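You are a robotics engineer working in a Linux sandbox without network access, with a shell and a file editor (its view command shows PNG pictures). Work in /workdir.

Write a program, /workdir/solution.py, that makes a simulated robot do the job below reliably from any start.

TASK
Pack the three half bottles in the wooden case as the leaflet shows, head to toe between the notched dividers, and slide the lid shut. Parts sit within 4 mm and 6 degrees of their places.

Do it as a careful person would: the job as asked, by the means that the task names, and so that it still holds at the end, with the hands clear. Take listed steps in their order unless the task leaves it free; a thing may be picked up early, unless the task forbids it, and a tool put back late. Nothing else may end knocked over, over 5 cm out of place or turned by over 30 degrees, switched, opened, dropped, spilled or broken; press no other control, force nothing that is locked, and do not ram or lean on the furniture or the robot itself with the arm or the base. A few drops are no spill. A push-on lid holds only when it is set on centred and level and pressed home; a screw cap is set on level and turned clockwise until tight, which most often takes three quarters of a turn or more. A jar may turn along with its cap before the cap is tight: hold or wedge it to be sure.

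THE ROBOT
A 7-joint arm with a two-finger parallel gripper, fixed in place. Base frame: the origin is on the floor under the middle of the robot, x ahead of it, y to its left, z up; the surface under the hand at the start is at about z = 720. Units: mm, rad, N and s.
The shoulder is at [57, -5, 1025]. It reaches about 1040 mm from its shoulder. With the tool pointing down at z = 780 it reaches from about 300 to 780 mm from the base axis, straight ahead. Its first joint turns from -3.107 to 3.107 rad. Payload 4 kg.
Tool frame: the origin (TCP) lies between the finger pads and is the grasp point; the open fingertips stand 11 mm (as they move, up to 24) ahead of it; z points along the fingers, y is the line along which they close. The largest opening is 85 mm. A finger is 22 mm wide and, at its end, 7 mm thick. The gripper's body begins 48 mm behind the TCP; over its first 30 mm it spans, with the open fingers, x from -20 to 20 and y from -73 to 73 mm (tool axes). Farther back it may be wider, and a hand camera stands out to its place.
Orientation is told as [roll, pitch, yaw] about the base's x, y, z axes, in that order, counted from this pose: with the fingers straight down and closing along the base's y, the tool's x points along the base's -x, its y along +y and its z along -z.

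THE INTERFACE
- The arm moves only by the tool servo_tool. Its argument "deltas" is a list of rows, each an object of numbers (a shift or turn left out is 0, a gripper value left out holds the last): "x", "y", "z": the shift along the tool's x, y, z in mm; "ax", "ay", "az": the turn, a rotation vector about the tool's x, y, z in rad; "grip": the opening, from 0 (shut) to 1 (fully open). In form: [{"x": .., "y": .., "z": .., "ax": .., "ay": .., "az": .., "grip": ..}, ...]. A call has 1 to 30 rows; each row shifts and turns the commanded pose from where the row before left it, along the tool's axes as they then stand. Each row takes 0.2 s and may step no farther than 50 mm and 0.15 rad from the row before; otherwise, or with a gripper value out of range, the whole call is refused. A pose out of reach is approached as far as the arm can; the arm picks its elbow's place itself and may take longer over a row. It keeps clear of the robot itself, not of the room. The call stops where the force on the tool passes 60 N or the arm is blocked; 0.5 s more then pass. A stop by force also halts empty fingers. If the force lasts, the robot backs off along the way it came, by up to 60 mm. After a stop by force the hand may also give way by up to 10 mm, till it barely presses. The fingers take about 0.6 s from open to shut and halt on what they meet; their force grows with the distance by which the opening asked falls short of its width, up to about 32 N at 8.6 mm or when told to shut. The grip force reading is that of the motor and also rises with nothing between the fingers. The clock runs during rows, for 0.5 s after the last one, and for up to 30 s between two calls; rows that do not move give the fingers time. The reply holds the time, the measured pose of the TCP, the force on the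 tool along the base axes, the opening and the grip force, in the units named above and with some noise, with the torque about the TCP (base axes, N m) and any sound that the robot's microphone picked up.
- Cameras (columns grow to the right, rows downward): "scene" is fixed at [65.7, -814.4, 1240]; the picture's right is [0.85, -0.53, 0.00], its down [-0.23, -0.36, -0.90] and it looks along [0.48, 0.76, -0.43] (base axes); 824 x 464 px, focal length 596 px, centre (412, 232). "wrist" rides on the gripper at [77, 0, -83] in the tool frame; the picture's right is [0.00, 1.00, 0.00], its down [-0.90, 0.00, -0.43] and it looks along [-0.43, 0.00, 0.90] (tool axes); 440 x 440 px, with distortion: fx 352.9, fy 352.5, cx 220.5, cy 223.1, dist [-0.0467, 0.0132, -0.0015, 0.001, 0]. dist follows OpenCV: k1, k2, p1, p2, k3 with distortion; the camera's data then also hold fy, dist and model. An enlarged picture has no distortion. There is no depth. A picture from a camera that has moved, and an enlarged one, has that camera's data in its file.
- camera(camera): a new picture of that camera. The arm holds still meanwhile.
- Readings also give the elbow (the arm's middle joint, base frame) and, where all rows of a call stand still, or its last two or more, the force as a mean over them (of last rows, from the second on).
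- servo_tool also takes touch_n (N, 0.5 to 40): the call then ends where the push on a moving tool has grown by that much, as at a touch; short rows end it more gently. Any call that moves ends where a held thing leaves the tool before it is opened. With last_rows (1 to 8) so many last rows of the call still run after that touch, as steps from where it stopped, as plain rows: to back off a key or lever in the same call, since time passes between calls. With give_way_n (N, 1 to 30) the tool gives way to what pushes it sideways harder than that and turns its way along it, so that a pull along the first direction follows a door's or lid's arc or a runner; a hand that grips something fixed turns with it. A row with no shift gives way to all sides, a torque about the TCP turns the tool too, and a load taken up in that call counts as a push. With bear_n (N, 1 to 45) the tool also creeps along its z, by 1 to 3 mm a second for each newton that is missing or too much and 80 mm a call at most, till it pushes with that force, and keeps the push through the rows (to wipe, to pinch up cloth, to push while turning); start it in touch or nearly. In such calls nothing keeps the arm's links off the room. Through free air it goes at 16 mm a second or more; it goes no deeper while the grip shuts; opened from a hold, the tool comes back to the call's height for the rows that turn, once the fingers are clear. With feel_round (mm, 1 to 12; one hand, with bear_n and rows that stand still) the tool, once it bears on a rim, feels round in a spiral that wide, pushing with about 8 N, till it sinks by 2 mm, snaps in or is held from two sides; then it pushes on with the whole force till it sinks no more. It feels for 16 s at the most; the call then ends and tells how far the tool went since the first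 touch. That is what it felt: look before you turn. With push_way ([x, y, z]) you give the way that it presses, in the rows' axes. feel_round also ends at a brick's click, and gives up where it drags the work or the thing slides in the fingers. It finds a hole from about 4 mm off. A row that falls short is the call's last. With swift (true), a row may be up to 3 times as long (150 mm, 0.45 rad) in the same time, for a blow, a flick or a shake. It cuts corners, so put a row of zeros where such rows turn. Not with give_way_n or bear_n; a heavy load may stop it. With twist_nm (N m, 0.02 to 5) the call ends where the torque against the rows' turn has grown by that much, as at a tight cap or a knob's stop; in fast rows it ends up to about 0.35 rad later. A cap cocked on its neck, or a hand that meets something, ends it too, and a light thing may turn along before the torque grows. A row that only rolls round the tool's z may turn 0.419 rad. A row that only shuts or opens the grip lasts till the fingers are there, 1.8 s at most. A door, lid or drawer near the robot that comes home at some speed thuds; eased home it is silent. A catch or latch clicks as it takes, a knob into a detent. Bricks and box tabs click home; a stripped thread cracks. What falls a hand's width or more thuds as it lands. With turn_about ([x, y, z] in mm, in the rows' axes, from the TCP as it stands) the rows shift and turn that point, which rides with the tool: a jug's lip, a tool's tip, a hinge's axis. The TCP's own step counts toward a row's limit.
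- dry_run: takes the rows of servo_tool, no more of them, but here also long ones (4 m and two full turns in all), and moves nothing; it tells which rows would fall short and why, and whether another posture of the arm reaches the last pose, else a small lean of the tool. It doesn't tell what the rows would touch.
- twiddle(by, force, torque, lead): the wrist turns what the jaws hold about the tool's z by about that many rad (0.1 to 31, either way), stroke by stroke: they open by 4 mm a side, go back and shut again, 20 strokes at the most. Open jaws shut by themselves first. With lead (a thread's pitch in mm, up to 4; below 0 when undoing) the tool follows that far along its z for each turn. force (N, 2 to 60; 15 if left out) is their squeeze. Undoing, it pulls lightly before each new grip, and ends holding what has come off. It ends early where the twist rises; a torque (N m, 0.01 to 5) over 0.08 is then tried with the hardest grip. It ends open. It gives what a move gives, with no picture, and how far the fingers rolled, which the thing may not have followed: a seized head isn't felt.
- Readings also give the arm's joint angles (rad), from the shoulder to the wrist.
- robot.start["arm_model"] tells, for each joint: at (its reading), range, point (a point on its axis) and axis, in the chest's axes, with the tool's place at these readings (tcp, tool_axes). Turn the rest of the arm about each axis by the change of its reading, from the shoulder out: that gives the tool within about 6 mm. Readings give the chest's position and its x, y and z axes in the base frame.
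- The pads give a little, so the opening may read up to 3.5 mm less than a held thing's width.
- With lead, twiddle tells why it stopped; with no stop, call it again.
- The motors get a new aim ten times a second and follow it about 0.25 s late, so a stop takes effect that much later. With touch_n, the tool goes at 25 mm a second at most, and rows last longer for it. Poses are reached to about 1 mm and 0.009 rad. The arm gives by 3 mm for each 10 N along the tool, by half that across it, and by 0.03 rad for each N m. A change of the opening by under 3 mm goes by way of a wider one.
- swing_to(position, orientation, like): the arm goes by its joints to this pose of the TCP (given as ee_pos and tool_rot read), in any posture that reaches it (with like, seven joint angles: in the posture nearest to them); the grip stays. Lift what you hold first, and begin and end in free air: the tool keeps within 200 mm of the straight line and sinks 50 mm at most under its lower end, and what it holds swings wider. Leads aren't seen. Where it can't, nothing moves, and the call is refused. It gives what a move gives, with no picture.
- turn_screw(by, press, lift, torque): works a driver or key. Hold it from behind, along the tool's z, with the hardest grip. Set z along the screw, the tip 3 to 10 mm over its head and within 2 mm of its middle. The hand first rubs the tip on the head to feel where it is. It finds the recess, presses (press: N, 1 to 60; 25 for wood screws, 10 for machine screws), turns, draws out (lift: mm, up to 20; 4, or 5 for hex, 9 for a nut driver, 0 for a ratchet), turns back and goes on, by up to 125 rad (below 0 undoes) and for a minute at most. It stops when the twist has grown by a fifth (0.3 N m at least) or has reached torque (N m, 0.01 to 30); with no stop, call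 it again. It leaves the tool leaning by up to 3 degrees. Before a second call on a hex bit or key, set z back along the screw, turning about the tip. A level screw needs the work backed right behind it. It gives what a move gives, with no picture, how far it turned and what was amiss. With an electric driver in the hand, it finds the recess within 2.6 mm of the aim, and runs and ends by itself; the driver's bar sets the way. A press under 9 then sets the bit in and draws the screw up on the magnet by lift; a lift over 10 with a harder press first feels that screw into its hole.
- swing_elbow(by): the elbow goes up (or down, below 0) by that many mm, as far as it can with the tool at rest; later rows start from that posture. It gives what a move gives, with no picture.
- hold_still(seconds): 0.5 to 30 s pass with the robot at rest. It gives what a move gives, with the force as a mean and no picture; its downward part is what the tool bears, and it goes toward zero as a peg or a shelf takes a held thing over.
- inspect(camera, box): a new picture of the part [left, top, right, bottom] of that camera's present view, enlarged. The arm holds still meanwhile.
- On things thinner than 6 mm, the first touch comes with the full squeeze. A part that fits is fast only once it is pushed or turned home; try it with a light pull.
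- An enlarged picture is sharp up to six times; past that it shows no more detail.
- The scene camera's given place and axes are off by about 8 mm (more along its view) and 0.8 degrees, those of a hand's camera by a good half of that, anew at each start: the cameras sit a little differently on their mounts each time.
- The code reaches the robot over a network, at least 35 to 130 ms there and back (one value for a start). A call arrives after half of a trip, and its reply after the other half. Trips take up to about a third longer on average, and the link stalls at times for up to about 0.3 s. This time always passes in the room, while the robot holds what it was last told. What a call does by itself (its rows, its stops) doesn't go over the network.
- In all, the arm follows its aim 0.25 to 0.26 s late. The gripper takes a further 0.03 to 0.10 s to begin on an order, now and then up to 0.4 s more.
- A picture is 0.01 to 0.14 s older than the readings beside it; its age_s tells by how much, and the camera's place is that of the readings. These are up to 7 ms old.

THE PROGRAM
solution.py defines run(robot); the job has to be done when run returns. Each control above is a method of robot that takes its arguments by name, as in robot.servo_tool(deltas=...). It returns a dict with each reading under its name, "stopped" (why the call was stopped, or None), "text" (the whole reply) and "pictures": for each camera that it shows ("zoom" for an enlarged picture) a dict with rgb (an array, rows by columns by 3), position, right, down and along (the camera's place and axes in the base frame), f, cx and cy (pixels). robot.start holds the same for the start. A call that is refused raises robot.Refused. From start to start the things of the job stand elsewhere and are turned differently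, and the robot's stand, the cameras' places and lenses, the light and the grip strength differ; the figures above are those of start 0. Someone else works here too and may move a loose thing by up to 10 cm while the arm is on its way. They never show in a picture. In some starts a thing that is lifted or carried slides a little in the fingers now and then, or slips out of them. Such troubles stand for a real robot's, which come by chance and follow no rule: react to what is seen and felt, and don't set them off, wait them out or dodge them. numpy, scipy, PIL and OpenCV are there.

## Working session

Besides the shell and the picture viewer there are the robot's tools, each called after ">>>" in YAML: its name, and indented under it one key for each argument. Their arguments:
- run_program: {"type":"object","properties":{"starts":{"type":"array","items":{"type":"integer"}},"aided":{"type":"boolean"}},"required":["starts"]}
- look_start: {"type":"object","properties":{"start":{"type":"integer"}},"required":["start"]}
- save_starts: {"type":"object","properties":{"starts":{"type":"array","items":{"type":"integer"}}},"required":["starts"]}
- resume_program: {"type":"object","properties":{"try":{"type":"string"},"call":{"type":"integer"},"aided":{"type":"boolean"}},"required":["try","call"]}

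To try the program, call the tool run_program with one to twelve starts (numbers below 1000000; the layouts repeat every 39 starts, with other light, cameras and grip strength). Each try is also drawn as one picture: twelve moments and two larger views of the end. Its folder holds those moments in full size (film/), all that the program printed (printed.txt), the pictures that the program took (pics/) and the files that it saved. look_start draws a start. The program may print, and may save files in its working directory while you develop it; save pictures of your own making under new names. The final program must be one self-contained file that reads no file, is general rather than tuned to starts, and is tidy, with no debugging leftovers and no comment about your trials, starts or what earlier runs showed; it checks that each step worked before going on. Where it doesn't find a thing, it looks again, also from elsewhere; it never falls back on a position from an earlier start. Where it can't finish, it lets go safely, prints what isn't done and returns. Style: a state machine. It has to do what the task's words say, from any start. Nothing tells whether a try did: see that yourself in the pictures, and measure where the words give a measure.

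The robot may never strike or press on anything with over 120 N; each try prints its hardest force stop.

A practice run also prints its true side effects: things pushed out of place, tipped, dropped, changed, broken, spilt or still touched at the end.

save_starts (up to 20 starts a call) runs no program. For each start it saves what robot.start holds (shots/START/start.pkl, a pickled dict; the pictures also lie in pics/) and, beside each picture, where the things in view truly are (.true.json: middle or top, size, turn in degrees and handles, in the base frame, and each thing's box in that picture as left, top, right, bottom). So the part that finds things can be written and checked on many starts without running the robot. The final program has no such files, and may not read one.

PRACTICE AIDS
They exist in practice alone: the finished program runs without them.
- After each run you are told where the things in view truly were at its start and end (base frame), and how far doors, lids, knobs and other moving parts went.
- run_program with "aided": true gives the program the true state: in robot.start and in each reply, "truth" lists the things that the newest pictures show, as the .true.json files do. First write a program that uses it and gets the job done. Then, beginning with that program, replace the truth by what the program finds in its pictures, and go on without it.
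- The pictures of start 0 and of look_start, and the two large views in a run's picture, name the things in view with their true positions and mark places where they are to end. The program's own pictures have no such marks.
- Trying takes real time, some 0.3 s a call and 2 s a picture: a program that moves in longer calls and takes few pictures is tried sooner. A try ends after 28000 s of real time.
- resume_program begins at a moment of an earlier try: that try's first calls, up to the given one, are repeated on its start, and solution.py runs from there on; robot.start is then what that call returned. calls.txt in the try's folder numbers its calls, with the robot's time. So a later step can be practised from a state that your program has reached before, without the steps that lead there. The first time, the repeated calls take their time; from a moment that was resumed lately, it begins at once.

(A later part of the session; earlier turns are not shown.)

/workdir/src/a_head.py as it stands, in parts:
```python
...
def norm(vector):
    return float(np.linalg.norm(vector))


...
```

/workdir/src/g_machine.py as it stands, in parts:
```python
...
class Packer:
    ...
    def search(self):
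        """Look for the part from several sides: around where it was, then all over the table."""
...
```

```bash
cd /workdir; cat src/d_parts.py src/e_scene.py
```

```text
# ---------------------------------------------------------------- the parts, and how to hold them

class Grasp:
    """The tool's pose in a part's frame as it holds the part, and as it comes to grip it if that differs."""

    def __init__(self, tool, width, gap, cost, approach=None):
        self.tool, self.approach = tool, tool if approach is None else approach
        self.width, self.opening, self.release, self.cost = width, width + gap, width + 5, cost


class Part:
    """A thing to pack, with its seat in the case's frame.

    Its pose is where it was last seen and its home where it first lay, on its stand; both may be None.
    """

    view = (300.0, 0.4)
    least_share = 0.7
    droop = 30.0  # how far it may hang down after a slide in the fingers
    core, core_radius = np.outer(np.linspace(-100, 100, 21), X), 0.0  # nothing else can come nearer to these points

    def __init__(self, name, shape, seat, stand=None):
        self.name, self.shape, self.seat, self.stand = name, shape, seat, stand
        self.fallen_shapes = [shape]
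        self.pose = self.home = None
        self.packed = False
        self.moves = self.setbacks = 0
        self.misses = []  # the tool's poses at which it could not be gripped

    def has_colour(self, vision, shots, place):
        """Whether what has this part's shape at a pose has its colour too."""
        return True

    def straightened(self, place):
        """Of the poses that look alike, the one that the part is described by."""
        return place

    def lowest(self, place):
        """The height of its lowest point at a pose."""
        return carried(place, [corner for box in self.shape.solids for corner in itertools.product(*zip(*box))])[:, 2].min()


class Divider(Part):
    rest_height = TABLE_Z + 25.0
    weight = 0.5
    view = (300.0, 0.0)
    THICK = 2 * DIVIDER_HALF_THICK
    END_LAND = DIVIDER_HALF_LENGTH - 12.0

    def __init__(self, wood, lower):
        height = CASE_FLOOR + DIVIDER_HALF_HEIGHT * (1 if lower else 3)
        stand = Solid([((-50, -20, -25), (50, 20, -19)), ((-50, -20, -25), (-34, 20, -10)), ((34, -20, -25), (50, 20, -10))])
        super().__init__(f"{'lower' if lower else 'upper'} {wood} divider", DividerShape(wood, lower),
                         pose((-SLOT_X if wood == "dark" else SLOT_X, 0, height), math.pi / 2 * Z), stand)
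        upside_down = DividerShape(wood, not lower)
        upside_down.posture = turned(X, math.pi)
        self.fallen_shapes = [*(FallenDividerShape(self.shape, k * math.pi / 4) for k in (2, 1, 3)), self.shape, upside_down]
        self.wood, self.lower = wood, lower
        self.nudge = np.zeros(3)  # how the slots pushed it aside when it did not go in
        self.lands = [s * x for x in (self.shape.land, self.END_LAND) for s in (-1, 1)]
        wide = [middle for middle, radius in self.shape.notches if radius == BODY_NOTCH]
        self.core = np.array([(x, 0, (-15 if lower else 15) * any(abs(x - middle) < BODY_NOTCH for middle in wide))
                              for x in self.core[:, 0]])

    def has_colour(self, vision, shots, place):
        colour = vision.colour(shots, place, [(x + dx, 0, z) for x in self.lands for dx in (-6, 0, 6) for z in (8, 17)])
        return colour is not None and (colour[1] < 0.76 * colour[0]) == (self.wood == "dark")

    def pinch(self, spin, along, depth, pitch, twist=0.0, flip=0.0):
        """By the faces, from the top edge unless flipped. With a twist, the fingers tip a lying divider up as they shut."""
        tips = (along, 0, DIVIDER_HALF_HEIGHT - depth - 8 * abs(math.sin(pitch)) * bool(twist) - 10 * abs(twist))
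        tool = turned(X, flip) @ turned(Z, spin) @ backed(tool_pose(tips, math.pi, -pitch * Y), tip_reach(self.THICK))
        hinge = turned(X, flip) @ pose(-DIVIDER_HALF_HEIGHT * Z)
        return Grasp(tool, self.THICK, max(16, 8 + 4 * DIVIDER_HALF_HEIGHT * abs(math.sin(twist))),
                     abs(pitch) + 2 * abs(twist) + abs(along) / 150, hinge @ turned(X, twist) @ inverse(hinge) @ tool)

    def slotting_grasps(self):
        """Beside the middle notch, pitched so that the camera sees the divider's end."""
        along = self.shape.land if self.lower else 42.0
        return [self.pinch(spin, along, 13, pitch) for spin in (0, math.pi) for pitch in (0.25, 0.35)]

    def pinches(self, place, flip=0.0):
        """All grasps by the faces that suit the way the divider stands or lies."""
        tipped = wrapped(math.atan2(place[2, 1], place[2, 2]) + flip)
        twists = [-math.copysign(twist, tipped) for twist in (0, 0.3, 0.5, 0.7) if twist < abs(tipped) + 0.1]
        return [self.pinch(spin, along, 15, pitch, twist, flip) for spin, along, pitch, twist in
                itertools.product((0, math.pi), self.lands, np.arange(-2, 3) * 0.3, twists) if abs(pitch) + abs(twist) < 1.05]

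    def spans(self, place):
        """The grasps by the edges of a lying or leaning divider: on its lands, or with a finger in a wide notch.

        With a twist the hand stands more upright than square to the divider, and holds it by two corners.
        """
        back = -DIVIDER_HALF_HEIGHT if self.lower else DIVIDER_HALF_HEIGHT
        strips = [(x, 2 * DIVIDER_HALF_HEIGHT, 0.55, abs(x) / 150) for x in self.lands]
        strips += [(x, 9.5, 1.1, 1.5) for x, radius in self.shape.notches if radius == BODY_NOTCH]
        face_up = turned(X, -math.copysign(math.pi / 2, place[2, 1]))
        slope = math.atan2(*(place @ face_up)[2, 1:3])
        grasps = []
        for (along, width, most, cost), heading, pitch, depth in itertools.product(strips, (0, math.pi), (0, -0.3, 0.3), (8, 2.5)):
            for twist in {np.clip(round(-slope * share, 1), -most, most) for share in (0, 0.5, 1, 1.3)}:
                tips = (11 * abs(math.sin(pitch)) - depth - (width - 8) / 2 * abs(math.sin(twist))) * Z
                tool = (pose((along, 0, back - math.copysign(width / 2, back))) @ face_up @ turned(X, twist)
                        @ tool_pose(tips, heading, pitch * Y))
                grasps += [Grasp(backed(tool, tip_reach(width)), width, gap, cost + 2 * abs(pitch) + 2 * abs(twist) - depth / 10
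                                 - gap / 8) for gap in (12, 7)]
        return grasps

    def face(self, height):
        """Points of its wood along a line at a height."""
        top = DIVIDER_HALF_HEIGHT if self.lower else -DIVIDER_HALF_HEIGHT
        return [(x, 0, height) for x in range(-124, 125, 4)
                if all(math.hypot(x - middle, height - top) > radius for middle, radius in self.shape.notches)]


class Bottle(Part):
    """Its pose leaves out its roll, which is the turn of its label from the top."""

    rest_height = TABLE_Z + 43.0
    weight = 6.5
    least_share = 0.55
    core, core_radius = np.outer(np.linspace(-95, 15, 12), X), BOTTLE_RADIUS - 6
    BALANCE, GRIP_DEPTH, WALL_LEAN = -20.0, 10.0, 0.38
    ANGLE_STEP = 0.02

    def __init__(self, wine, side):
        stand = Solid([((-96, -43, -43), (96, 43, -37)), ((-92, -43, -43), (-78, 43, -10)), ((78, -43, -43), (92, 43, -10))])
        super().__init__(f"{wine} bottle", BottleShape(),
                         pose((0, side * NOTCH_PITCH, 43.5), (0 if side else math.pi) * Z), stand)
        self.wine, self.side = wine, side
        self.roll, self.label = 0.0, None

    def has_colour(self, vision, shots, place):
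        """Red and white wine are told by their capsules; rose has a silver one over a pink body."""
        capsule, body = (vision.colour(shots, place, np.vstack([arc(x * X, radius, Z, Y, np.linspace(-0.7, 0.7, 5), X)[:, :3]
                                                                for x in stations]))
                         for stations, radius in ((range(72, 115, 6), NECK_RADIUS), (range(-110, -77, 4), BOTTLE_RADIUS)))
        if capsule is None:
            return False
        red, green, blue = capsule
        if green < 0.55 * red:
            return self.wine == "red"
        if blue < 0.75 * green:
            return self.wine == "white"
        return self.wine == "rose" and blue > 1.05 * green and (body is None or body[1] / body[0] < 0.85 * green / red)

    def straightened(self, place):
        return pose(place[:3, 3], yaw_of(place) * Z) @ turned(Y, -math.asin(place[2, 0]))

    def unrolled_print(self, vision, shot):
        """The print on the bottle's upper side, unrolled: rows go round the bottle."""
        x, angle = np.meshgrid(np.arange(-65, 4, 0.7), np.arange(-52, 53) * self.ANGLE_STEP)
        surface = np.dstack([x, -BOTTLE_RADIUS * np.sin(angle), BOTTLE_RADIUS * np.cos(angle)])
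        grey = sample(shot.rgb, vision.pixels(shot, carried(self.pose, surface)))[..., 1]
        grey /= np.percentile(grey, 80, axis=1, keepdims=True) + 20
        return ndimage.gaussian_filter(grey, 1.0) - ndimage.gaussian_filter(grey, (12, 1.0))

    def read_roll(self, vision, shots):
        """Measure the roll against the label as it first lay, on top; a label out of sight is underneath."""
        prints = [self.unrolled_print(vision, shot) for shot in shots]
        if self.label is None:
            self.label = prints[0]
        rows, matches = len(self.label), []
        for seen, shift in itertools.product(prints, range(-65, 66)):
            now, then = seen[max(0, shift):rows + min(0, shift)], self.label[max(0, -shift):rows + min(0, -shift), 4:-4]
            matches.append((cv2.matchTemplate(now, then, cv2.TM_CCOEFF_NORMED).max() * math.sqrt(len(now) / rows), shift))
        likeness, shift = max(matches)
        _p('    roll', self.name, 'was %.2f' % self.roll, 'seen %.2f (%.2f)' % (shift * self.ANGLE_STEP, likeness))  #DBG
        if likeness > 0.3:
            self.roll = shift * self.ANGLE_STEP
        elif abs(self.roll) < 1.0:
            self.roll = math.pi

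    def grasp(self, style, lean):
        """About the bottle's point of balance; a style is a heading, a pitch and an offset along the bottle."""
        heading, pitch, offset = style
        tool = pose((self.BALANCE + offset, 0, 0), lean * X) @ tool_pose((0, 0, 0), heading, pitch * Y)
        return Grasp(backed(tool, tip_reach(2 * BOTTLE_RADIUS) - self.GRIP_DEPTH), 2 * BOTTLE_RADIUS, 9,
                     1.5 * abs(pitch) + abs(offset) / 25 + 0.2 * abs(lean))

    @staticmethod
    def styles():
        return itertools.product((0, math.pi), np.arange(-3, 4) * 0.1, (0, -34, 25))

    @staticmethod
    def neck_grasps():
        for heading, pitch, lean in itertools.product((0, math.pi), (0, -0.25, 0.25, -0.5, 0.5), np.arange(-6, 7) * 0.1):
            tool = pose(95 * X, lean * X) @ tool_pose((0, 0, 0), heading, pitch * Y)
            yield Grasp(backed(tool, tip_reach(2 * NECK_RADIUS) - 5), 2 * NECK_RADIUS, 8, abs(pitch) + 0.2 * abs(lean))


class Lid(Part):
    rest_height = TABLE_Z + 26.0
    weight = 2.0
    droop = 75.0
    view = (370.0, 0.4)
    HOME_DEPTH = 2 * CASE_HALF_X - WALL
    PLAY = np.array([0.15, 3, 4, 0.05, 0.05, 0.004])  # how far it tends to shift along and turn about its axes in the fingers

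    def __init__(self):
        super().__init__("lid", LidShape(), self.in_grooves(self.HOME_DEPTH))
        self.label = None

    @staticmethod
    def top_grid(xs, ys):
        return np.dstack(np.broadcast_arrays(xs, ys[:, None], LID_THICK))

    def print_at(self, vision, shot, place, before=0, behind=0):
        """The print on a lid at a pose, as from straight above, with some room before and behind it."""
        grid = self.top_grid(np.arange(-75 - before, 76 + behind), np.arange(-60, 61))
        return sample(shot.detail(1.5), vision.pixels(shot, carried(place, grid)))[..., 0]

    def read_depth(self, vision, shots, case):
        """How deep it is in the grooves, by where its print is; None if that is not there, or lies as high as the rim."""
        before, behind = 10, 100
        within, on_top = (np.mean([cv2.matchTemplate(self.print_at(vision, shot, shifted(case @ self.seat, rise * Z), before, behind),
                                                     self.label, cv2.TM_CCOEFF_NORMED)[0] for shot in shots], axis=0)
                          for rise in (0, CASE_RIM - GROOVE_LOW))
        _p('    lid print %.2f on top %.2f gap %d' % (within.max(), on_top.max(), within.argmax() - before))  #DBG
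        return self.HOME_DEPTH + before - within.argmax() if within.max() > max(0.6, 1.5 * on_top.max()) else None

    def read_hold(self, vision, then, hold, now):
        """Its pose in the tool's frame, by how its print has moved since a picture in which that was known; or None."""
        points = self.top_grid(np.arange(-40, 98, 0.5), np.arange(-98, 98, 0.5)).reshape(-1, 3)
        cells, kept = np.unique(vision.pixels(then, carried(then.tool @ hold, points)) // 2, axis=0, return_index=True)
        points = points[kept[then.clear_of_hand(2 * cells)]]
        grip = pose((LID_HALF_X - BATTEN_WIDTH / 2, 0, (LID_THICK + BATTEN_TOP) / 2))

        def held(step):
            return hold @ grip @ pose(*(step * self.PLAY).reshape(2, 3)) @ inverse(grip)

        def marks(shot, detail, step):
            return sample(detail, vision.pixels(shot, carried(shot.tool @ held(step), points)))[:, 0]

        step = np.zeros(6)
        slides = np.array(list(itertools.product([0], np.arange(-2, 2.1, 1), np.arange(-2.5, 0.1, 0.5), np.arange(-2, 2.1, 0.5), [0], [0])))
        for size in (3, 1.8, 1.2):
            wanted, detail = marks(then, then.detail(size), 0 * step), now.detail(size)
            step = max(slides, key=lambda slide: np.corrcoef(marks(now, detail, slide), wanted)[0, 1])
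            for _ in range(5):
                seen = marks(now, detail, step)
                misses = seen - wanted
                slopes = np.stack([(marks(now, detail, step + 0.01 * unit) - seen) / 0.01 for unit in np.eye(6)], 1)
                trust = 1 / (2 * size ** 2 * (6 * np.mean(misses ** 2) + misses ** 2 + 1e-9))
                step = step - np.linalg.solve(slopes.T @ (trust[:, None] * slopes) + np.eye(6), slopes.T @ (trust * misses) + step)
            slides = [step]
        _p('    lid hold', (step * self.PLAY)[:3].round(2), (1000 * step * self.PLAY)[3:].round(1), 'corr %.3f' % np.corrcoef(seen, wanted)[0, 1])  #DBG
        return held(step) if np.corrcoef(seen, wanted)[0, 1] > 0.7 else None

    @staticmethod
    def in_grooves(depth, height=0.0):
        """The lid's pose in the case's frame with its nose so far inside the mouth and so high over the grooves' floor."""
        return pose((CASE_HALF_X + LID_HALF_X - depth, 0, GROOVE_LOW + height))

    @staticmethod
    def grasps():
        """By the batten, leaning along it; a lean that brings the camera near the batten is the last choice."""
        for heading, lean in itertools.product((-math.pi / 2, math.pi / 2), np.arange(-20, 21) * 0.05):
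            tips = (LID_HALF_X - BATTEN_WIDTH / 2, 0, LID_THICK + 1.5 + 11 * abs(math.sin(lean)))
            tool = backed(tool_pose(tips, heading, lean * X), tip_reach(BATTEN_WIDTH))
            yield Grasp(tool, BATTEN_WIDTH, 20, 2 * abs(lean) + 1.5 * (tool[2, 0] < -0.45))


# ---------------------------------------------------------------- what is on the table

class Scene:
    """What is known of the things on the table, and how pictures bring it up to date."""

    def __init__(self):
        self.vision = Vision()
        self.case_shape, self.case = CaseShape(), None
        # The leaflet's order; the middle bottle goes in last, as the hand needs its room for the outer ones.
        self.bottles = [Bottle("rose", 1), Bottle("red", -1), Bottle("white", 0)]
        self.lid = Lid()
        self.parts = [Divider("dark", True), Divider("pale", True), *self.bottles,
                      Divider("dark", False), Divider("pale", False), self.lid]

    def seat(self, part):
        return self.case @ part.seat

    def others(self, part):
        """The shapes and poses of everything known but a part, or but the case for None."""
        things = [(other.shape, other.pose) for other in self.parts if other is not part and other.pose is not None]
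        if part is not None:
            return [(self.case_shape, self.case), *things]
        # Once the lid has been handled, it may hide the case's mouth wherever it is thought to be.
        return [*things, (self.lid.shape, self.case @ self.lid.in_grooves(200))] if self.lid.moves else things

    def stands(self):
        return [(part.stand, part.home) for part in self.parts if part.stand and part.home is not None]

    def cradles(self):
        return [bottle.home for bottle in self.bottles if bottle.home is not None]

    def free_cradles(self, bottle, shunned):
        """The places on the rack that no other bottle lies in or across, and that are not next to a shunned one."""
        others = [other for other in self.bottles if other is not bottle and other.pose is not None]
        axis = np.outer(np.linspace(-110, 110, 12), X)
        return [cradle for cradle in self.cradles() if apart(cradle, shunned.pose)[0] > (10 if shunned is bottle else 100)
                and all(other.shape.distance(carried(inverse(other.pose) @ cradle, axis)) > 33 for other in others)]

    def spare_notches(self, bottle):
        """The middle bottle's seat, if it is free for another bottle to be rolled in; as a list."""
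        middle = self.bottles[-1]
        free = bottle is not middle and not middle.packed and apart(bottle.pose, self.seat(middle))[0] > 20
        return [self.seat(middle)] * free

    def is_cradled(self, bottle):
        places = [*self.cradles(), self.seat(self.bottles[-1])]
        return any(distance < 20 and angle < 0.06 for distance, angle in (apart(bottle.pose, place) for place in places))

    def is_seated(self, part):
        offset = inverse(self.seat(part)) @ part.pose
        along = abs(offset[0, 0]) if isinstance(part, Divider) else offset[0, 0]
        return norm(offset[:3, 3] * (1, 1, 0.6)) < 2.8 and along > math.cos(0.05) and offset[2, 2] > 0.95

    def lid_depth(self, place):
        """How far the nose of the lid at a pose is in the grooves, or None."""
        offset = inverse(self.case) @ place
        x, y, z = carried(offset, -LID_HALF_X * X)
        engaged = -CASE_HALF_X < x < CASE_HALF_X - 6 and abs(y) < 7 and abs(z - GROOVE_LOW) < 7
        return CASE_HALF_X - x if engaged and norm(turn_of(offset)) < 0.1 else None

    def fit(self, shots, part, place, freedom, reaches):
        """Fit a part, or the case for None, minding what the other things hide."""
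        shape = self.case_shape if part is None else part.fallen_shapes[0] if freedom == FREE else part.shape
        fit = self.vision.fit(shots, shape, place, freedom, reaches,
                              [(other.boxes, where) for other, where in self.others(part)])
        _p('    fit', part.name if part else 'case', _sh(fit.pose), 'share %.2f/%d wk %.2f' % (fit.share, fit.seen, fit.weakest), 'd', _d(place, fit.pose))  #DBG
        return fit

    def set_case(self, place):
        self.case = place
        for part in self.parts:
            if part.packed:
                part.pose = self.seat(part)

    def spot_case(self, shots):
        """Where something like the case stands, as yet with any of its sides as the mouth; or None."""
        fits = [self.fit(shots, None, place, UPRIGHT, (10, 6, 3, 2, 1))
                for place in self.vision.search(shots, self.case_shape, TABLE_Z, 4)]
        return max((fit for fit in fits if fit.seen > 150), key=lambda fit: fit.share, default=None)

    def calibrate(self, shots, place):
        """Learn the camera's mount and the case's pose from pictures all round it; tells whether they agree."""
        trials = []
        for quarter in range(4):
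            vision = Vision()
            trials.append((vision.fit(shots, self.case_shape, place @ turned(Z, quarter * math.pi / 2), UPRIGHT,
                                      (24, 18, 12, 8, 5, 3, 2, 1.5, 1, 1), calibrate=True), vision))
            _p('    calibrated', _sh(trials[-1][0].pose), trials[-1][0].share, vision.mount[:3, 3].round(2), turn_of(vision.mount).round(4))  #DBG
        fit, vision = max(trials, key=lambda trial: trial[0].merit)
        if fit.share > 0.8:
            rim = [(x, s * (CASE_HALF_Y - 3.5), CASE_RIM) for x in range(-120, 121, 20) for s in (-1, 1)]
            self.vision, vision.wood = vision, vision.colour(shots, fit.pose, rim)
            self.set_case(fit.pose)
        return fit.share > 0.8

    def track_case(self, shots, freedom=LEVEL):
        """Measure the case near where it was; tells whether it is there."""
        fit = self.fit(shots, None, self.case, freedom, (8, 4, 2, 1))
        if fit.share > 0.6 and fit.weakest > 0.4:
            self.set_case(fit.pose)
        return fit.share > 0.6 and fit.weakest > 0.4

    def retrace_case(self, shots):
        """Search for the case after it was moved; tells whether it was found."""
        found = self.spot_case(shots)
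        if found is None:
            return False
        trials = [self.fit(shots, None, shifted(found.pose, (self.case - found.pose)[2, 3] * Z)
                           @ turned(Z, quarter * math.pi / 2), LEVEL, (8, 4, 2, 1)) for quarter in range(4)]
        fit = max(trials, key=lambda trial: trial.merit)
        if fit.share > 0.7:
            self.set_case(fit.pose)
        return fit.share > 0.7

    def polished(self, shots, part, fit):
        """The best fit that is reached in small hops, since close parallel edges can hold a fit beside the truth."""
        hops = [pose(s * shift, s * turn) for shift, turn in ((4 * Y, 0 * X), (4 * Z, 0 * X), (0 * X, 0.25 * X)) for s in (-1, 1)]
        for _ in range(4):
            best = max((self.fit(shots, part, fit.pose @ hop, FREE, (3, 2, 1)) for hop in hops), key=lambda fit: fit.merit)
            if best.merit < fit.merit + 0.2:
                break
            fit = best
        return fit

    def is_possible(self, part, place):
        """Whether a part can be at a pose: not inside the table, the case, the lid, a stand or another of its kind."""
        core, lid = carried(place, part.core), self.lid

        def share_within(distance, things):
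            return np.mean(sum(shape.distances(carried(inverse(where), core)) <= distance for shape, where in things) > 0)

        solids = [(self.case_shape, self.case)] + [(lid.shape, lid.pose)] * (isinstance(part, Divider) and lid.pose is not None)
        twins = [(shape, where) for shape, where in self.others(part) if type(shape) is type(part.shape)]
        return (core[:, 2].min() > TABLE_Z + part.core_radius - 2 and share_within(part.core_radius, solids) == 0
                and share_within(0, self.stands()) < 0.4 and share_within(2.5, twins) < 0.4)

    def identify(self, shots, part, places, freedom=LEVEL):
        """The best fit of a part that starts from any of the places; or None."""
        fits = [self.fit(shots, part, place, freedom, (8, 5, 3, 2, 1)) for place in places]
        if freedom != LEVEL:
            fits += [self.fit(shots, part, place, freedom, (3, 2, 1)) for place in places]
        if freedom == FREE:
            fits = [self.polished(shots, part, fit) for fit in sorted(fits, key=lambda fit: -fit.merit)[:4]] + fits
        for fit in sorted(fits, key=lambda fit: -fit.merit):
            fit.pose = part.straightened(fit.pose)
            if (fit.share >= part.least_share and fit.weakest > 0.3 and fit.seen > 40
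                    and self.is_possible(part, fit.pose) and part.has_colour(self.vision, shots, fit.pose)):
                return fit
        return None

    def spot_level(self, shots, part):
        """Search for a part that lies as it does on its stand."""
        return self.identify(shots, part, self.vision.search(shots, part.shape, part.rest_height, 6))

    def spot_fallen(self, shots, part, around=None, spread=math.pi):
        """Search for a part that lies on the table, or around a pose for one that may lie in any way."""
        count = 35 // len(part.fallen_shapes)
        return self.identify(shots, part, [place for shape in part.fallen_shapes for place in self.vision.search(
            shots, shape, TABLE_Z + shape.lowest, count, around, spread)], FREE)

    def spot_near(self, shots, part, around):
        """Search for a part where it was, then in line with a pose nearby, then turned in any way."""
        fits = []
        for attempt in (lambda: self.identify(shots, part, [part.pose], FREE),
                        lambda: self.spot_fallen(shots, part, around, 0.4), lambda: self.spot_fallen(shots, part, around)):
            fits += filter(None, [attempt()])
            if any(fit.share > part.least_share + 0.1 for fit in fits):
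                break
        return max(fits, key=lambda fit: fit.merit, default=None)

    def set_part(self, shots, part, place):
        """Take a measured pose, made exact where the part rests on its stand or in the grooves."""
        level = pose((*place[:2, 3], part.rest_height), yaw_of(place) * Z)
        depth = self.lid_depth(place) if isinstance(part, Lid) else None
        distance, angle = apart(place, level)
        if depth is not None:
            place = self.case @ part.in_grooves(depth)
        elif 0 < distance < 3 and angle < 0.04:
            place = self.fit(shots, part, level, LEVEL, (3, 2, 1)).pose
        part.pose = place
        if isinstance(part, Bottle):
            part.read_roll(self.vision, shots)
        elif isinstance(part, Lid) and part.label is None:
            part.label = part.print_at(self.vision, shots[0], place)
```

```bash
cd /workdir; for s in 234 240; do sed -n '/== ENTER/,/!! the grooves/p' runs/029_start$s/dbg.txt | head -40 | cut -c1-220; echo ------; done; grep -h "relief" runs/028_*/dbg.txt | tr '\n' ' '
```

```text
== ENTER_LID lid call 492 t 1056.0 real 920 cpu 102
      send 493 t 1062.7 [ 338.8 -152.5  925.3] [-0.016, -0.595, 2.859] F [-0.8, -1.1, -1.6] T [0.22, -0.12, -0.07] w 15.7 32.5 q [-0.2  0.6  0.4  1.6 -0.1  1.5  0.3] 
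      send 494 t 1067.6 [166.5  32.  924.3] [0.004, -0.595, -1.611] F [-0.1, -0.2, -1.3] T [0.02, 0.23, 0.0] w 15.7 31.4 q [ 0.8  0.2 -0.3  2.4  0.3  1.2  0.2] 
      picture, call 495
    lid hold [ 0.14 -0.17  0.26] [ -0.6 -14.2  -2.5] corr 0.976
      send 496 t 1070.5 [168.2  33.9 875.7] [0.014, -0.599, -1.614] F [-0.5, -0.3, -0.3] T [0.03, 0.19, 0.04] w 15.7 32.3 q [ 0.8  0.3 -0.3  2.5  0.4  1.   0.1] 
      send 497 t 1072.9 [168.8  34.3 840.1] [0.012, -0.599, -1.616] F [0.5, 0.5, -1.7] T [0.02, 0.19, 0.03] w 15.7 31.9 q [ 0.9  0.5 -0.2  2.5  0.5  0.8 -0. ] 
      send 498 t 1074.3 [168.9  34.2 840.3] [0.014, -0.598, -1.616] F [-0.9, -0.5, -2.2] T [0.0, 0.2, 0.02] w 15.7 31.9 q [ 0.9  0.5 -0.2  2.5  0.5  0.8 -0. ] 
      picture, call 499
    lid hold [ 0.16 -0.2   0.23] [ -1.3 -14.4  -2.3] corr 0.976
      settle 0 [ 4.4 -0.9 -0. ] [-0. -3. -1.]
      send 500 t 1075.9 [172.8  32.3 840.8] [0.014, -0.598, -1.616] F [-0.7, 1.3, -2.5] T [0.04, 0.19, 0.02] w 15.7 32.4 q [ 0.9  0.5 -0.2  2.5  0.5  0.8 -0. ] 
      settle 1 [ 0.5  1.  -0.5] [-0. -3. -1.]
      send 501 t 1076.6 [172.5  33.4 840.5] [0.012, -0.6, -1.616] F [0.2, 0.0, -2.2] T [0.05, 0.16, -0.01] w 15.7 31.9 q [ 0.9  0.5 -0.2  2.5  0.5  0.8 -0. ] 
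      settle 2 [0.9 0.3 0.2] [ 2. -5. -0.]
      send 502 t 1077.6 [173.6  33.8 840.5] [0.014, -0.598, -1.616] F [0.4, -0.5, -2.2] T [0.02, 0.2, 0.01] w 15.7 31.3 q [ 0.9  0.5 -0.2  2.5  0.5  0.8 -0. ] 
      settle 3 [-0.3 -0.5 -0.2] [-0. -3. -1.]
      send 503 t 1082.2 [194.   32.8 840.8] [0.012, -0.599, -1.615] F [0.8, 0.5, -2.4] T [0.04, 0.19, 0.08] w 15.7 32.1 q [ 0.8  0.5 -0.2  2.5  0.5  0.8  0. ] 
    tried 0 3.3 face 0 depth 16.6 False
      send 504 t 1083.5 [194.1  32.7 833.6] [0.024, -0.601, -1.623] F [0.4, 0.7, -0.5] T [-0.05, -0.05, 0.02] w 15.7 32.2 q [ 0.8  0.5 -0.2  2.5  0.5  0.8 -0. ] 
      send 505 t 1084.9 [193.9  32.7 833.2] [0.023, -0.599, -1.623] F [0.8, 0.4, -2.7] T [0.01, 0.14, -0.02] w 15.7 32.0 q [ 0.8  0.5 -0.2  2.5  0.5  0.8 -0. ] 
    relief 0.06
      send 506 t 1086.2 [194.2  33.2 839. ] [0.012, -0.599, -1.616] F [0.5, 1.2, -2.4] T [0.04, 0.23, 0.01] w 15.7 32.2 q [ 0.8  0.5 -0.2  2.5  0.5  0.8  0. ] 
      send 507 t 1089.4 [168.4  33.9 838.3] [0.012, -0.599, -1.616] F [0.1, -0.8, -1.5] T [0.06, 0.2, -0.03] w 15.7 31.8 q [ 0.9  0.5 -0.2  2.5  0.5  0.8 -0.1] 
!! the grooves do not bear it
== ENTER_LID lid call 550 t 1181.8 real 999 cpu 104
      send 551 t 1188.5 [ 338.2 -148.9  925. ] [-0.011, -0.803, 2.861] F [-0.8, -0.5, -2.2] T [0.13, -0.09, -0.04] w 15.9 31.8 q [-0.3  0.8  0.2  1.5 -0.   1.7  0.2] 
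      send 552 t 1193.5 [167.6  38.1 924.4] [0.0, -0.803, -1.606] F [0.3, -0.4, -1.6] T [0.04, 0.17, 0.02] w 15.9 32.2 q [ 0.8  0.4 -0.4  2.3  0.4  1.3  0. ] 
      picture, call 553
    lid hold [ 0.09  0.22 -5.31] [-39.  -36.9  -7.8] corr 0.932
      send 554 t 1196.0 [168.1  39.8 880.9] [0.052, -0.843, -1.644] F [0.0, -0.6, -2.3] T [0.04, 0.21, 0.01] w 15.9 32.1 q [ 0.9  0.6 -0.4  2.3  0.4  1.2 -0.1] 
      send 555 t 1198.6 [166.8  39.7 844.8] [0.052, -0.843, -1.644] F [0.9, -1.0, -2.1] T [0.07, 0.22, 0.02] w 15.9 31.7 q [ 0.9  0.7 -0.3  2.4  0.5  1.  -0.2] 
      send 556 t 1199.9 [166.8  39.8 844.8] [0.052, -0.843, -1.644] F [-0.4, 0.1, -1.2] T [0.03, 0.2, -0.02] w 15.9 31.9 q [ 0.9  0.7 -0.3  2.4  0.5  1.  -0.2] 
      picture, call 557
    lid hold [ 0.1  -0.01 -5.44] [-39.2 -35.3  -8.7] corr 0.937
      settle 0 [ 6.1  0.9 -0.5] [ 1. -1.  3.]
      send 558 t 1201.2 [173.4  41.3 844.6] [0.052, -0.843, -1.644] F [0.3, 0.5, -2.3] T [0.03, 0.18, -0.04] w 15.9 31.5 q [ 0.9  0.7 -0.3  2.4  0.5  1.1 -0.2] 
      settle 1 [-0.5 -0.6 -0.3] [ 1. -1.  3.]
      send 559 t 1205.7 [193.   40.4 846.1] [0.052, -0.841, -1.644] F [0.5, 0.6, -1.3] T [0.04, 0.21, 0.01] w 16.2 31.7 q [ 0.9  0.7 -0.3  2.3  0.5  1.1 -0.2] 
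    tried 0 3.3 face 0 depth 16.1 False
------
== ENTER_LID lid call 540 t 1123.4 real 995 cpu 84
      send 541 t 1126.2 [ 528.  -345.5  924.9] [-0.003, 0.103, 3.07] F [0.4, -0.6, -1.3] T [-0.2, -0.03, -0.01] w 16.0 40.9 q [-0.4  0.7  0.5  1.3 -0.4  1.2  0.9] 
      picture, call 542
    lid hold [ 0.01 -0.    0.02] [-0.8 -0.4 -0.6] corr 0.998
      send 543 t 1129.3 [ 529.4 -347.3  876.3] [0.004, 0.101, 3.079] F [-0.1, 0.1, -1.5] T [-0.16, -0.03, 0.02] w 16.0 41.4 q [-0.4  0.8  0.5  1.4 -0.5  1.   0.9] 
      send 544 t 1131.7 [ 529.6 -347.3  840.1] [0.004, 0.101, 3.079] F [0.3, 0.5, -1.2] T [-0.22, 0.01, 0.01] w 16.0 40.9 q [-0.4  0.8  0.5  1.4 -0.5  1.   0.9] 
      send 545 t 1133.1 [ 529.8 -347.2  840.6] [0.004, 0.101, 3.079] F [0.2, 0.3, -2.0] T [-0.16, 0.03, 0.0] w 16.0 40.7 q [-0.4  0.8  0.5  1.4 -0.5  1.   0.9] 
      picture, call 546
    lid hold [ 0.01  0.05 -2.49] [ -3.2 -17.2  -1.5] corr 0.961
      settle 0 [0.4 6.  6.9] [21. -4. -2.]
      send 547 t 1134.6 [ 529.9 -342.3  844.2] [-0.016, 0.101, 3.077] F [-0.1, 0.2, -1.8] T [-0.19, 0.02, 0.01] w 16.0 41.0 q [-0.4  0.8  0.5  1.4 -0.5  1.   0.9] 
      settle 1 [ 0.2  0.4 -1.7] [ 1. -2. -2.]
      send 548 t 1135.4 [ 529.6 -342.2  841.6] [-0.016, 0.1, 3.077] F [-1.2, 0.6, -1.5] T [-0.17, 0.0, -0.02] w 16.0 40.8 q [-0.4  0.8  0.5  1.4 -0.5  1.   0.9] 
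      settle 2 [0.5 0.3 0.9] [ 1. -3. -2.]
      send 549 t 1136.2 [ 529.5 -342.2  841.8] [-0.016, 0.1, 3.077] F [0.1, 0.0, -2.2] T [-0.17, -0.01, 0.01] w 16.0 40.6 q [-0.4  0.8  0.5  1.4 -0.5  1.   0.9] 
      settle 3 [0.6 0.3 0.7] [ 1. -3. -2.]
      send 550 t 1141.0 [ 530.7 -321.2  842.5] [-0.016, 0.101, 3.077] F [-0.1, 0.6, -1.2] T [-0.19, 0.02, -0.02] w 16.0 40.8 q [-0.4  0.8  0.5  1.4 -0.5  1.   0.9] 
    tried 0 3.3 face 0 depth 16.7 False
      send 551 t 1142.4 [ 530.9 -320.9  835.4] [-0.027, 0.101, 3.075] F [0.4, -0.8, -0.3] T [0.15, -0.07, -0.02] w 16.0 40.8 q [-0.4  0.8  0.4  1.4 -0.5  0.9  0.9] 
      send 552 t 1143.8 [ 531.  -320.7  835.4] [-0.023, 0.101, 3.075] F [-0.2, 0.5, -1.8] T [-0.11, -0.11, 0.0] w 16.0 40.5 q [-0.4  0.8  0.4  1.4 -0.5  0.9  0.9] 
    relief 0.06
      send 553 t 1145.0 [ 531.1 -320.9  840.1] [-0.011, 0.101, 3.077] F [-0.7, 0.4, -2.1] T [-0.31, -0.02, -0.02] w 16.0 40.9 q [-0.4  0.8  0.5  1.4 -0.5  0.9  0.9] 
      send 554 t 1148.2 [ 529.1 -347.3  840.1] [-0.019, 0.098, 3.077] F [-0.1, 0.1, -2.0] T [-0.21, 0.04, -0.01] w 16.0 41.2 q [-0.4  0.8  0.4  1.4 -0.5  1.   0.9] 
!! the grooves do not bear it
== ENTER_LID lid call 594 t 1221.3 real 1068 cpu 86
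      send 595 t 1224.1 [ 524.5 -345.7  926.9] [0.005, 0.3, 3.081] F [-0.2, 0.0, -2.4] T [-0.25, 0.04, 0.01] w 16.1 40.5 q [-0.5  0.6  0.4  1.5 -0.6  0.9  1.1] 
      picture, call 596
    lid hold [0.01 0.11 0.05] [-2.2 -0.5  1.9] corr 0.998
      send 597 t 1227.2 [ 525.2 -345.7  877.5] [0.0, 0.306, 3.07] F [0.6, 0.9, -1.5] T [-0.2, 0.05, -0.02] w 16.1 40.8 q [-0.5  0.7  0.4  1.6 -0.6  0.8  1.1] 
      send 598 t 1229.6 [ 523.1 -346.2  841.1] [0.0, 0.306, 3.07] F [-0.1, -0.8, -1.7] T [-0.23, 0.05, -0.02] w 16.1 40.8 q [-0.5  0.7  0.3  1.6 -0.7  0.7  1.2] 
      send 599 t 1231.0 [ 523.3 -346.2  841.6] [0.0, 0.306, 3.07] F [-0.2, 0.7, -1.2] T [-0.19, 0.09, 0.01] w 16.1 40.7 q [-0.5  0.7  0.3  1.6 -0.7  0.7  1.2] 
      picture, call 600
    lid hold [0.01 0.22 0.12] [-4.9 -2.7  3.1] corr 0.997
      settle 0 [0.2 5.  0.1] [ 3. -1.  1.]
      send 601 t 1232.4 [ 522.7 -341.3  841.8] [0.0, 0.306, 3.07] F [-0.4, 0.0, -2.1] T [-0.19, 0.03, 0.0] w 16.1 41.2 q [-0.5  0.7  0.3  1.6 -0.7  0.7  1.2] 
      settle 1 [ 0.8  0.1 -0.1] [ 3. -1.  1.]
      send 602 t 1233.2 [ 524.  -341.3  841.5] [0.0, 0.306, 3.07] F [-0.9, 0.3, -2.0] T [-0.21, 0.01, 0.01] w 16.1 40.8 q [-0.5  0.7  0.3  1.6 -0.7  0.7  1.2] 
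      settle 2 [-0.5  0.1  0.2] [ 3. -1.  1.]
      send 603 t 1236.8 [ 524.6 -328.6  842.4] [0.002, 0.306, 3.072] F [0.4, -0.3, -3.6] T [-0.29, 0.07, -0.06] w 16.1 40.7 q [-0.5  0.7  0.3  1.7 -0.7  0.7  1.2] stopped in row 16: the force on the tool changed by as mu
    tried 0 3.3 face 0 depth 8.6 True
------
```

```bash
cd /workdir; python3 - <<'E'
import re,glob,numpy as np
for f in sorted(glob.glob('runs/02[89]_*/dbg.txt')):
    L=open(f).read().split('\n')
    for i,l in enumerate(L):
        if l.strip().startswith('relief'):
            T=lambda l: np.array(eval(re.search(r'T (\[.*?\])',l).group(1)))
            F=lambda l: np.array(eval(re.search(r'F (\[.*?\])',l).group(1)))
            try:
                s=[x for x in L[:i] if x.strip().startswith('send')]
                a,b,c=T(s[-3]),T(s[-2]),T(s[-1])
                print(f.split('/')[1],l.strip(),'before',a,'push',b,'rest',c,'dpush %.2f'%np.linalg.norm((b-a)[:2]),'Fz',F(s[-3])[2],F(s[-2])[2], 'stopped' in s[-2])
            except Exception as e: print(f,e)
E
grep -c "does not go down" runs/02[6789]_*/dbg.txt | grep -v ":0"; ls runs | cut -c1-3 | uniq -c | tail -8
```

```text
029_start234 relief 0.06 before [0.04 0.19 0.08] push [-0.05 -0.05  0.02] rest [ 0.01  0.14 -0.02] dpush 0.26 Fz -2.4 -0.5 False
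029_start234 relief 0.12 before [0.04 0.21 0.01] push [-0.02  0.06 -0.04] rest [-0.06  0.08 -0.07] dpush 0.16 Fz -1.3 -0.5 False
029_start235 relief 0.25 before [-0.2   0.    0.01] push [ 0.13  0.15 -0.06] rest [ 0.08 -0.06 -0.02] dpush 0.36 Fz -0.6 -1.7 False
029_start237 relief 0.15 before [-0.19  0.03  0.03] push [ 0.27 -0.03 -0.06] rest [-0.05 -0.12 -0.09] dpush 0.46 Fz -2.1 0.3 False
029_start238 relief 0.33 before [-0.19  0.   -0.07] push [ 0.15  0.09 -0.08] rest [ 0.13 -0.18 -0.01] dpush 0.35 Fz -1.4 -0.2 False
029_start240 relief 0.06 before [-0.19  0.02 -0.02] push [ 0.15 -0.07 -0.02] rest [-0.11 -0.11  0.  ] dpush 0.35 Fz -1.2 -0.3 False
029_start240 relief 0.23 before [-0.21  0.06  0.08] push [ 0.22 -0.02  0.04] rest [ 0.03 -0.13 -0.01] dpush 0.44 Fz -1.4 0.5 False
029_start252 relief 0.34 before [-0.23  0.06 -0.01] push [ 0.11  0.05 -0.2 ] rest [ 0.12  0.14 -0.28] dpush 0.34 Fz -1.8 0.0 False
029_start254 relief 0.22 before [-0.17 -0.05  0.  ] push [ 0.27  0.07 -0.09] rest [ 0.03 -0.11  0.06] dpush 0.46 Fz -2.6 0.1 False
029_start256 relief 0.38 before [-0.2   0.   -0.08] push [ 0.15  0.03 -0.07] rest [ 0.17  0.02 -0.02] dpush 0.35 Fz -2.5 -0.2 False
029_start260 relief 0.51 before [ 0.25 -0.01 -0.01] push [-0.23 -0.27  0.07] rest [-0.31  0.08  0.14] dpush 0.55 Fz -1.9 0.6 False
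029_start262 relief 0.41 before [-0.21  0.    0.  ] push [ 0.18  0.01 -0.02] rest [ 0.21  0.15 -0.02] dpush 0.39 Fz -2.2 -1.0 False
029_start263 relief 0.21 before [ 0.03  0.24 -0.01] push [-0.1  -0.03 -0.04] rest [-0.1  -0.03 -0.01] dpush 0.30 Fz -1.4 -1.4 False
029_start271 relief 0.46 before [-0.28  0.05 -0.03] push [ 0.25 -0.02 -0.01] rest [ 0.26  0.24 -0.05] dpush 0.53 Fz -2.9 -0.2 False
runs/026_start65/dbg.txt:2
runs/026_start68/dbg.txt:1
runs/028_start119/dbg.txt:2
runs/028_start195/dbg.txt:1
runs/028_start203/dbg.txt:1
runs/028_start221/dbg.txt:1
runs/028_start227/dbg.txt:1
runs/029_start235/dbg.txt:1
runs/029_start238/dbg.txt:2
runs/029_start240/dbg.txt:2
runs/029_start256/dbg.txt:1
runs/029_start260/dbg.txt:1
     12 022
     12 023
     12 024
     12 025
     10 026
     12 027
     10 028
     12 029
```

```bash
cd /workdir; for f in runs/029_*/dbg.txt; do echo $f; grep -E "entry off|!! it does not go" $f | tr -s ' ' | tr '\n' ';' ; echo; done; diff src_027/g_machine.py src/g_machine.py | grep -n -i "rub\|slot" 
```

```text
runs/029_start234/dbg.txt
 entry off -0.3 pushed 0.4 rubs 0; entry off 0.1 pushed 0.7 rubs 0; entry off 0.1 pushed 0.7 rubs 0; entry off 0.1 pushed -0.1 rubs 0; entry off 0.1 pushed 0.5 rubs 0;
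runs/029_start235/dbg.txt
 entry off -0.5 pushed 0.6 rubs 0; entry off 0.1 pushed 0.6 rubs 0; entry off 0.0 pushed 0.5 rubs 0; entry off 0.3 pushed 0.5 rubs 0;!! it does not go down the slots; entry off -0.5 pushed -0.1 rubs 0;
runs/029_start237/dbg.txt
 entry off 0.2 pushed 0.4 rubs 0; entry off -0.6 pushed 0.7 rubs 0; entry off 0.5 pushed 0.1 rubs 0; entry off -0.5 pushed 0.9 rubs 0;
runs/029_start238/dbg.txt
 entry off 0.1 pushed -0.3 rubs 0; entry off 0.7 pushed -0.7 rubs 3;!! it does not go down the slots; entry off 0.4 pushed 0.2 rubs 0; entry off 0.4 pushed 0.3 rubs 0; entry off 0.9 pushed -0.3 rubs 0;!! it does not go down the slots; entry off 0.3 pushed 0.5 rubs 0;
runs/029_start240/dbg.txt
 entry off 0.5 pushed 0.3 rubs 0;!! it does not go down the slots; entry off -0.5 pushed 0.2 rubs 0; entry off -0.3 pushed 0.7 rubs 0; entry off 0.0 pushed 0.1 rubs 0; entry off -0.1 pushed 0.1 rubs 0;!! it does not go down the slots; entry off 0.2 pushed -0.2 rubs 0;
runs/029_start252/dbg.txt
 entry off -0.3 pushed 0.2 rubs 0; entry off 0.5 pushed -0.6 rubs 0; entry off -0.1 pushed -0.2 rubs 0; entry off 0.0 pushed 0.6 rubs 0;
runs/029_start254/dbg.txt
 entry off 0.4 pushed -0.7 rubs 0; entry off -0.6 pushed 0.7 rubs 0; entry off -0.0 pushed 0.0 rubs 0; entry off 0.1 pushed -0.1 rubs 0;
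runs/029_start256/dbg.txt
 entry off 0.7 pushed 0.2 rubs 0; entry off 0.2 pushed 0.3 rubs 0;!! it does not go down the slots; entry off 0.1 pushed 0.1 rubs 0; entry off -0.8 pushed 0.5 rubs 0; entry off 0.5 pushed -0.4 rubs 0;
runs/029_start260/dbg.txt
 entry off -0.8 pushed 0.8 rubs 0; entry off -0.3 pushed -0.0 rubs 0; entry off -0.6 pushed 1.1 rubs 0; entry off 0.9 pushed -0.1 rubs 0;!! it does not go down the slots; entry off 0.1 pushed 1.0 rubs 0;
runs/029_start262/dbg.txt
 entry off 0.3 pushed 0.6 rubs 0; entry off -0.1 pushed -0.5 rubs 0; entry off -0.5 pushed 1.0 rubs 0; entry off -0.4 pushed 1.2 rubs 0;
runs/029_start263/dbg.txt
 entry off -0.2 pushed 0.1 rubs 0; entry off 0.1 pushed 0.0 rubs 0; entry off 0.3 pushed -0.4 rubs 0; entry off -0.4 pushed -0.4 rubs 0; entry off -0.6 pushed 0.6 rubs 0;
runs/029_start271/dbg.txt
 entry off 0.1 pushed -0.3 rubs 0; entry off 0.3 pushed 0.4 rubs 0; entry off -0.1 pushed 0.4 rubs 0; entry off 0.3 pushed 0.3 rubs 0;
```

```bash
cd /workdir; python3 - <<'E'
import re,glob,numpy as np
from scipy.spatial.transform import Rotation as R
rows=[]
for f in sorted(glob.glob('runs/02[2-9]_*/dbg.txt')):
    L=open(f).read().split('\n')
    for i,l in enumerate(L):
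        if l.strip().startswith('entry off'):
            j=max(k for k in range(i) if L[k].strip().startswith('settle'))
            s=[x for x in L[j:i] if x.strip().startswith('send')]
            name=[x for x in L[:i] if x.startswith('==')][-1].split()[2:4]
            T=lambda l: np.array(eval(re.search(r'T (\[.*?\])',l).group(1)))
            F=lambda l: np.array(eval(re.search(r'F (\[.*?\])',l).group(1)))
            Z=lambda l: float(re.search(r'\[(.*?)\]',l).group(1).split()[2])
            O=lambda l: eval(re.findall(r'\[.*?\]',l)[1])
            if len(s)<2: continue
            # a settle that ran out of attempts leaves one extra send
            k=0 if abs(Z(s[0])-Z(s[1]))<1.5 else 1
            if len(s)<k+2: continue
            ty=T(s[k+1])@R.from_euler('xyz',O(s[k+1])).as_matrix()[:,1]
            bad='does not go' in L[i+1]
            rows.append((f.split('/')[1],name,bad,round(ty,2),'stopped' in s[k],F(s[k+1]),Z(s[k+1]),l.strip()))
for r in rows:
    if r[2]: print(*r)
ok=np.array([abs(r[3]) for r in rows if not r[2]]); print(len(rows),np.percentile(ok,[50,75,90,97,100]))
E
```

```text
023_start11 ['upper', 'dark'] True -0.0 True [-0.2 -0.2 -0.5] 862.3 entry off 0.6 pushed -0.3 rubs 3
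023_start13 ['upper', 'pale'] True 0.03 True [-0.2 -0.4 -0.4] 863.2 entry off 1.0 pushed 0.8 rubs 0
023_start6 ['upper', 'pale'] True -0.0 True [ 0.  -0.3 -0.3] 863.4 entry off 0.1 pushed 0.4 rubs 0
024_start19 ['lower', 'dark'] True -0.19 False [ 1.1 -0.1  1.7] 859.6 entry off -0.8 pushed 1.2 rubs 0
024_start19 ['lower', 'dark'] True 0.02 True [-0.7 -0.2  0.4] 865.0 entry off 0.1 pushed -0.0 rubs 0
025_start0 ['upper', 'dark'] True -0.0 True [ 0.5 -0.7  0. ] 860.3 entry off -0.4 pushed -0.5 rubs 0
026_start65 ['lower', 'dark'] True 0.02 True [-0.9 -0.1 -0.2] 860.2 entry off -0.3 pushed 0.0 rubs 3
026_start65 ['lower', 'dark'] True -0.0 True [-0.2  0.4  0. ] 863.9 entry off 0.4 pushed -0.0 rubs 0
026_start68 ['lower', 'dark'] True 0.0 True [-0.3  0.7  0. ] 864.8 entry off -0.0 pushed -1.5 rubs 0
028_start119 ['lower', 'dark'] True 0.16 False [-1.7  0.1  1.7] 858.6 entry off 0.5 pushed -1.0 rubs 0
028_start119 ['upper', 'pale'] True -0.01 True [0.5 0.4 0.6] 863.1 entry off -0.3 pushed 0.1 rubs 3
028_start195 ['upper', 'dark'] True 0.1 False [-0.5  1.   1.2] 856.7 entry off 0.6 pushed 0.3 rubs 3
028_start203 ['upper', 'pale'] True 0.01 True [ 0.5 -0.2 -0.3] 861.9 entry off -0.3 pushed -0.4 rubs 3
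028_start221 ['upper', 'pale'] True 0.07 True [-1.   0.7  0.3] 863.6 entry off 0.1 pushed 0.8 rubs 0
028_start227 ['upper', 'dark'] True -0.02 True [-0.4 -0.7 -0.7] 861.3 entry off 0.7 pushed -0.6 rubs 3
029_start235 ['upper', 'pale'] True 0.03 True [-0.7 -0.8  0.2] 863.6 entry off 0.3 pushed 0.5 rubs 0
029_start238 ['lower', 'pale'] True 0.01 True [0.3 0.  0.4] 864.0 entry off 0.7 pushed -0.7 rubs 3
029_start238 ['upper', 'pale'] True -0.0 True [ 0.8  0.4 -1. ] 866.1 entry off 0.9 pushed -0.3 rubs 0
029_start240 ['lower', 'dark'] True 0.02 True [ 0.2  1.  -0.4] 865.3 entry off 0.5 pushed 0.3 rubs 0
029_start240 ['upper', 'pale'] True 0.26 False [-0.6 -1.1  2.3] 858.0 entry off -0.1 pushed 0.1 rubs 0
029_start256 ['lower', 'pale'] True -0.01 True [-0.1  0.4 -0.1] 864.9 entry off 0.2 pushed 0.3 rubs 0
029_start260 ['upper', 'pale'] True -0.03 True [-0.7  0.3 -0.8] 863.8 entry off 0.9 pushed -0.1 rubs 0
284 [0.015 0.03  0.04  0.05  0.06 ]
```

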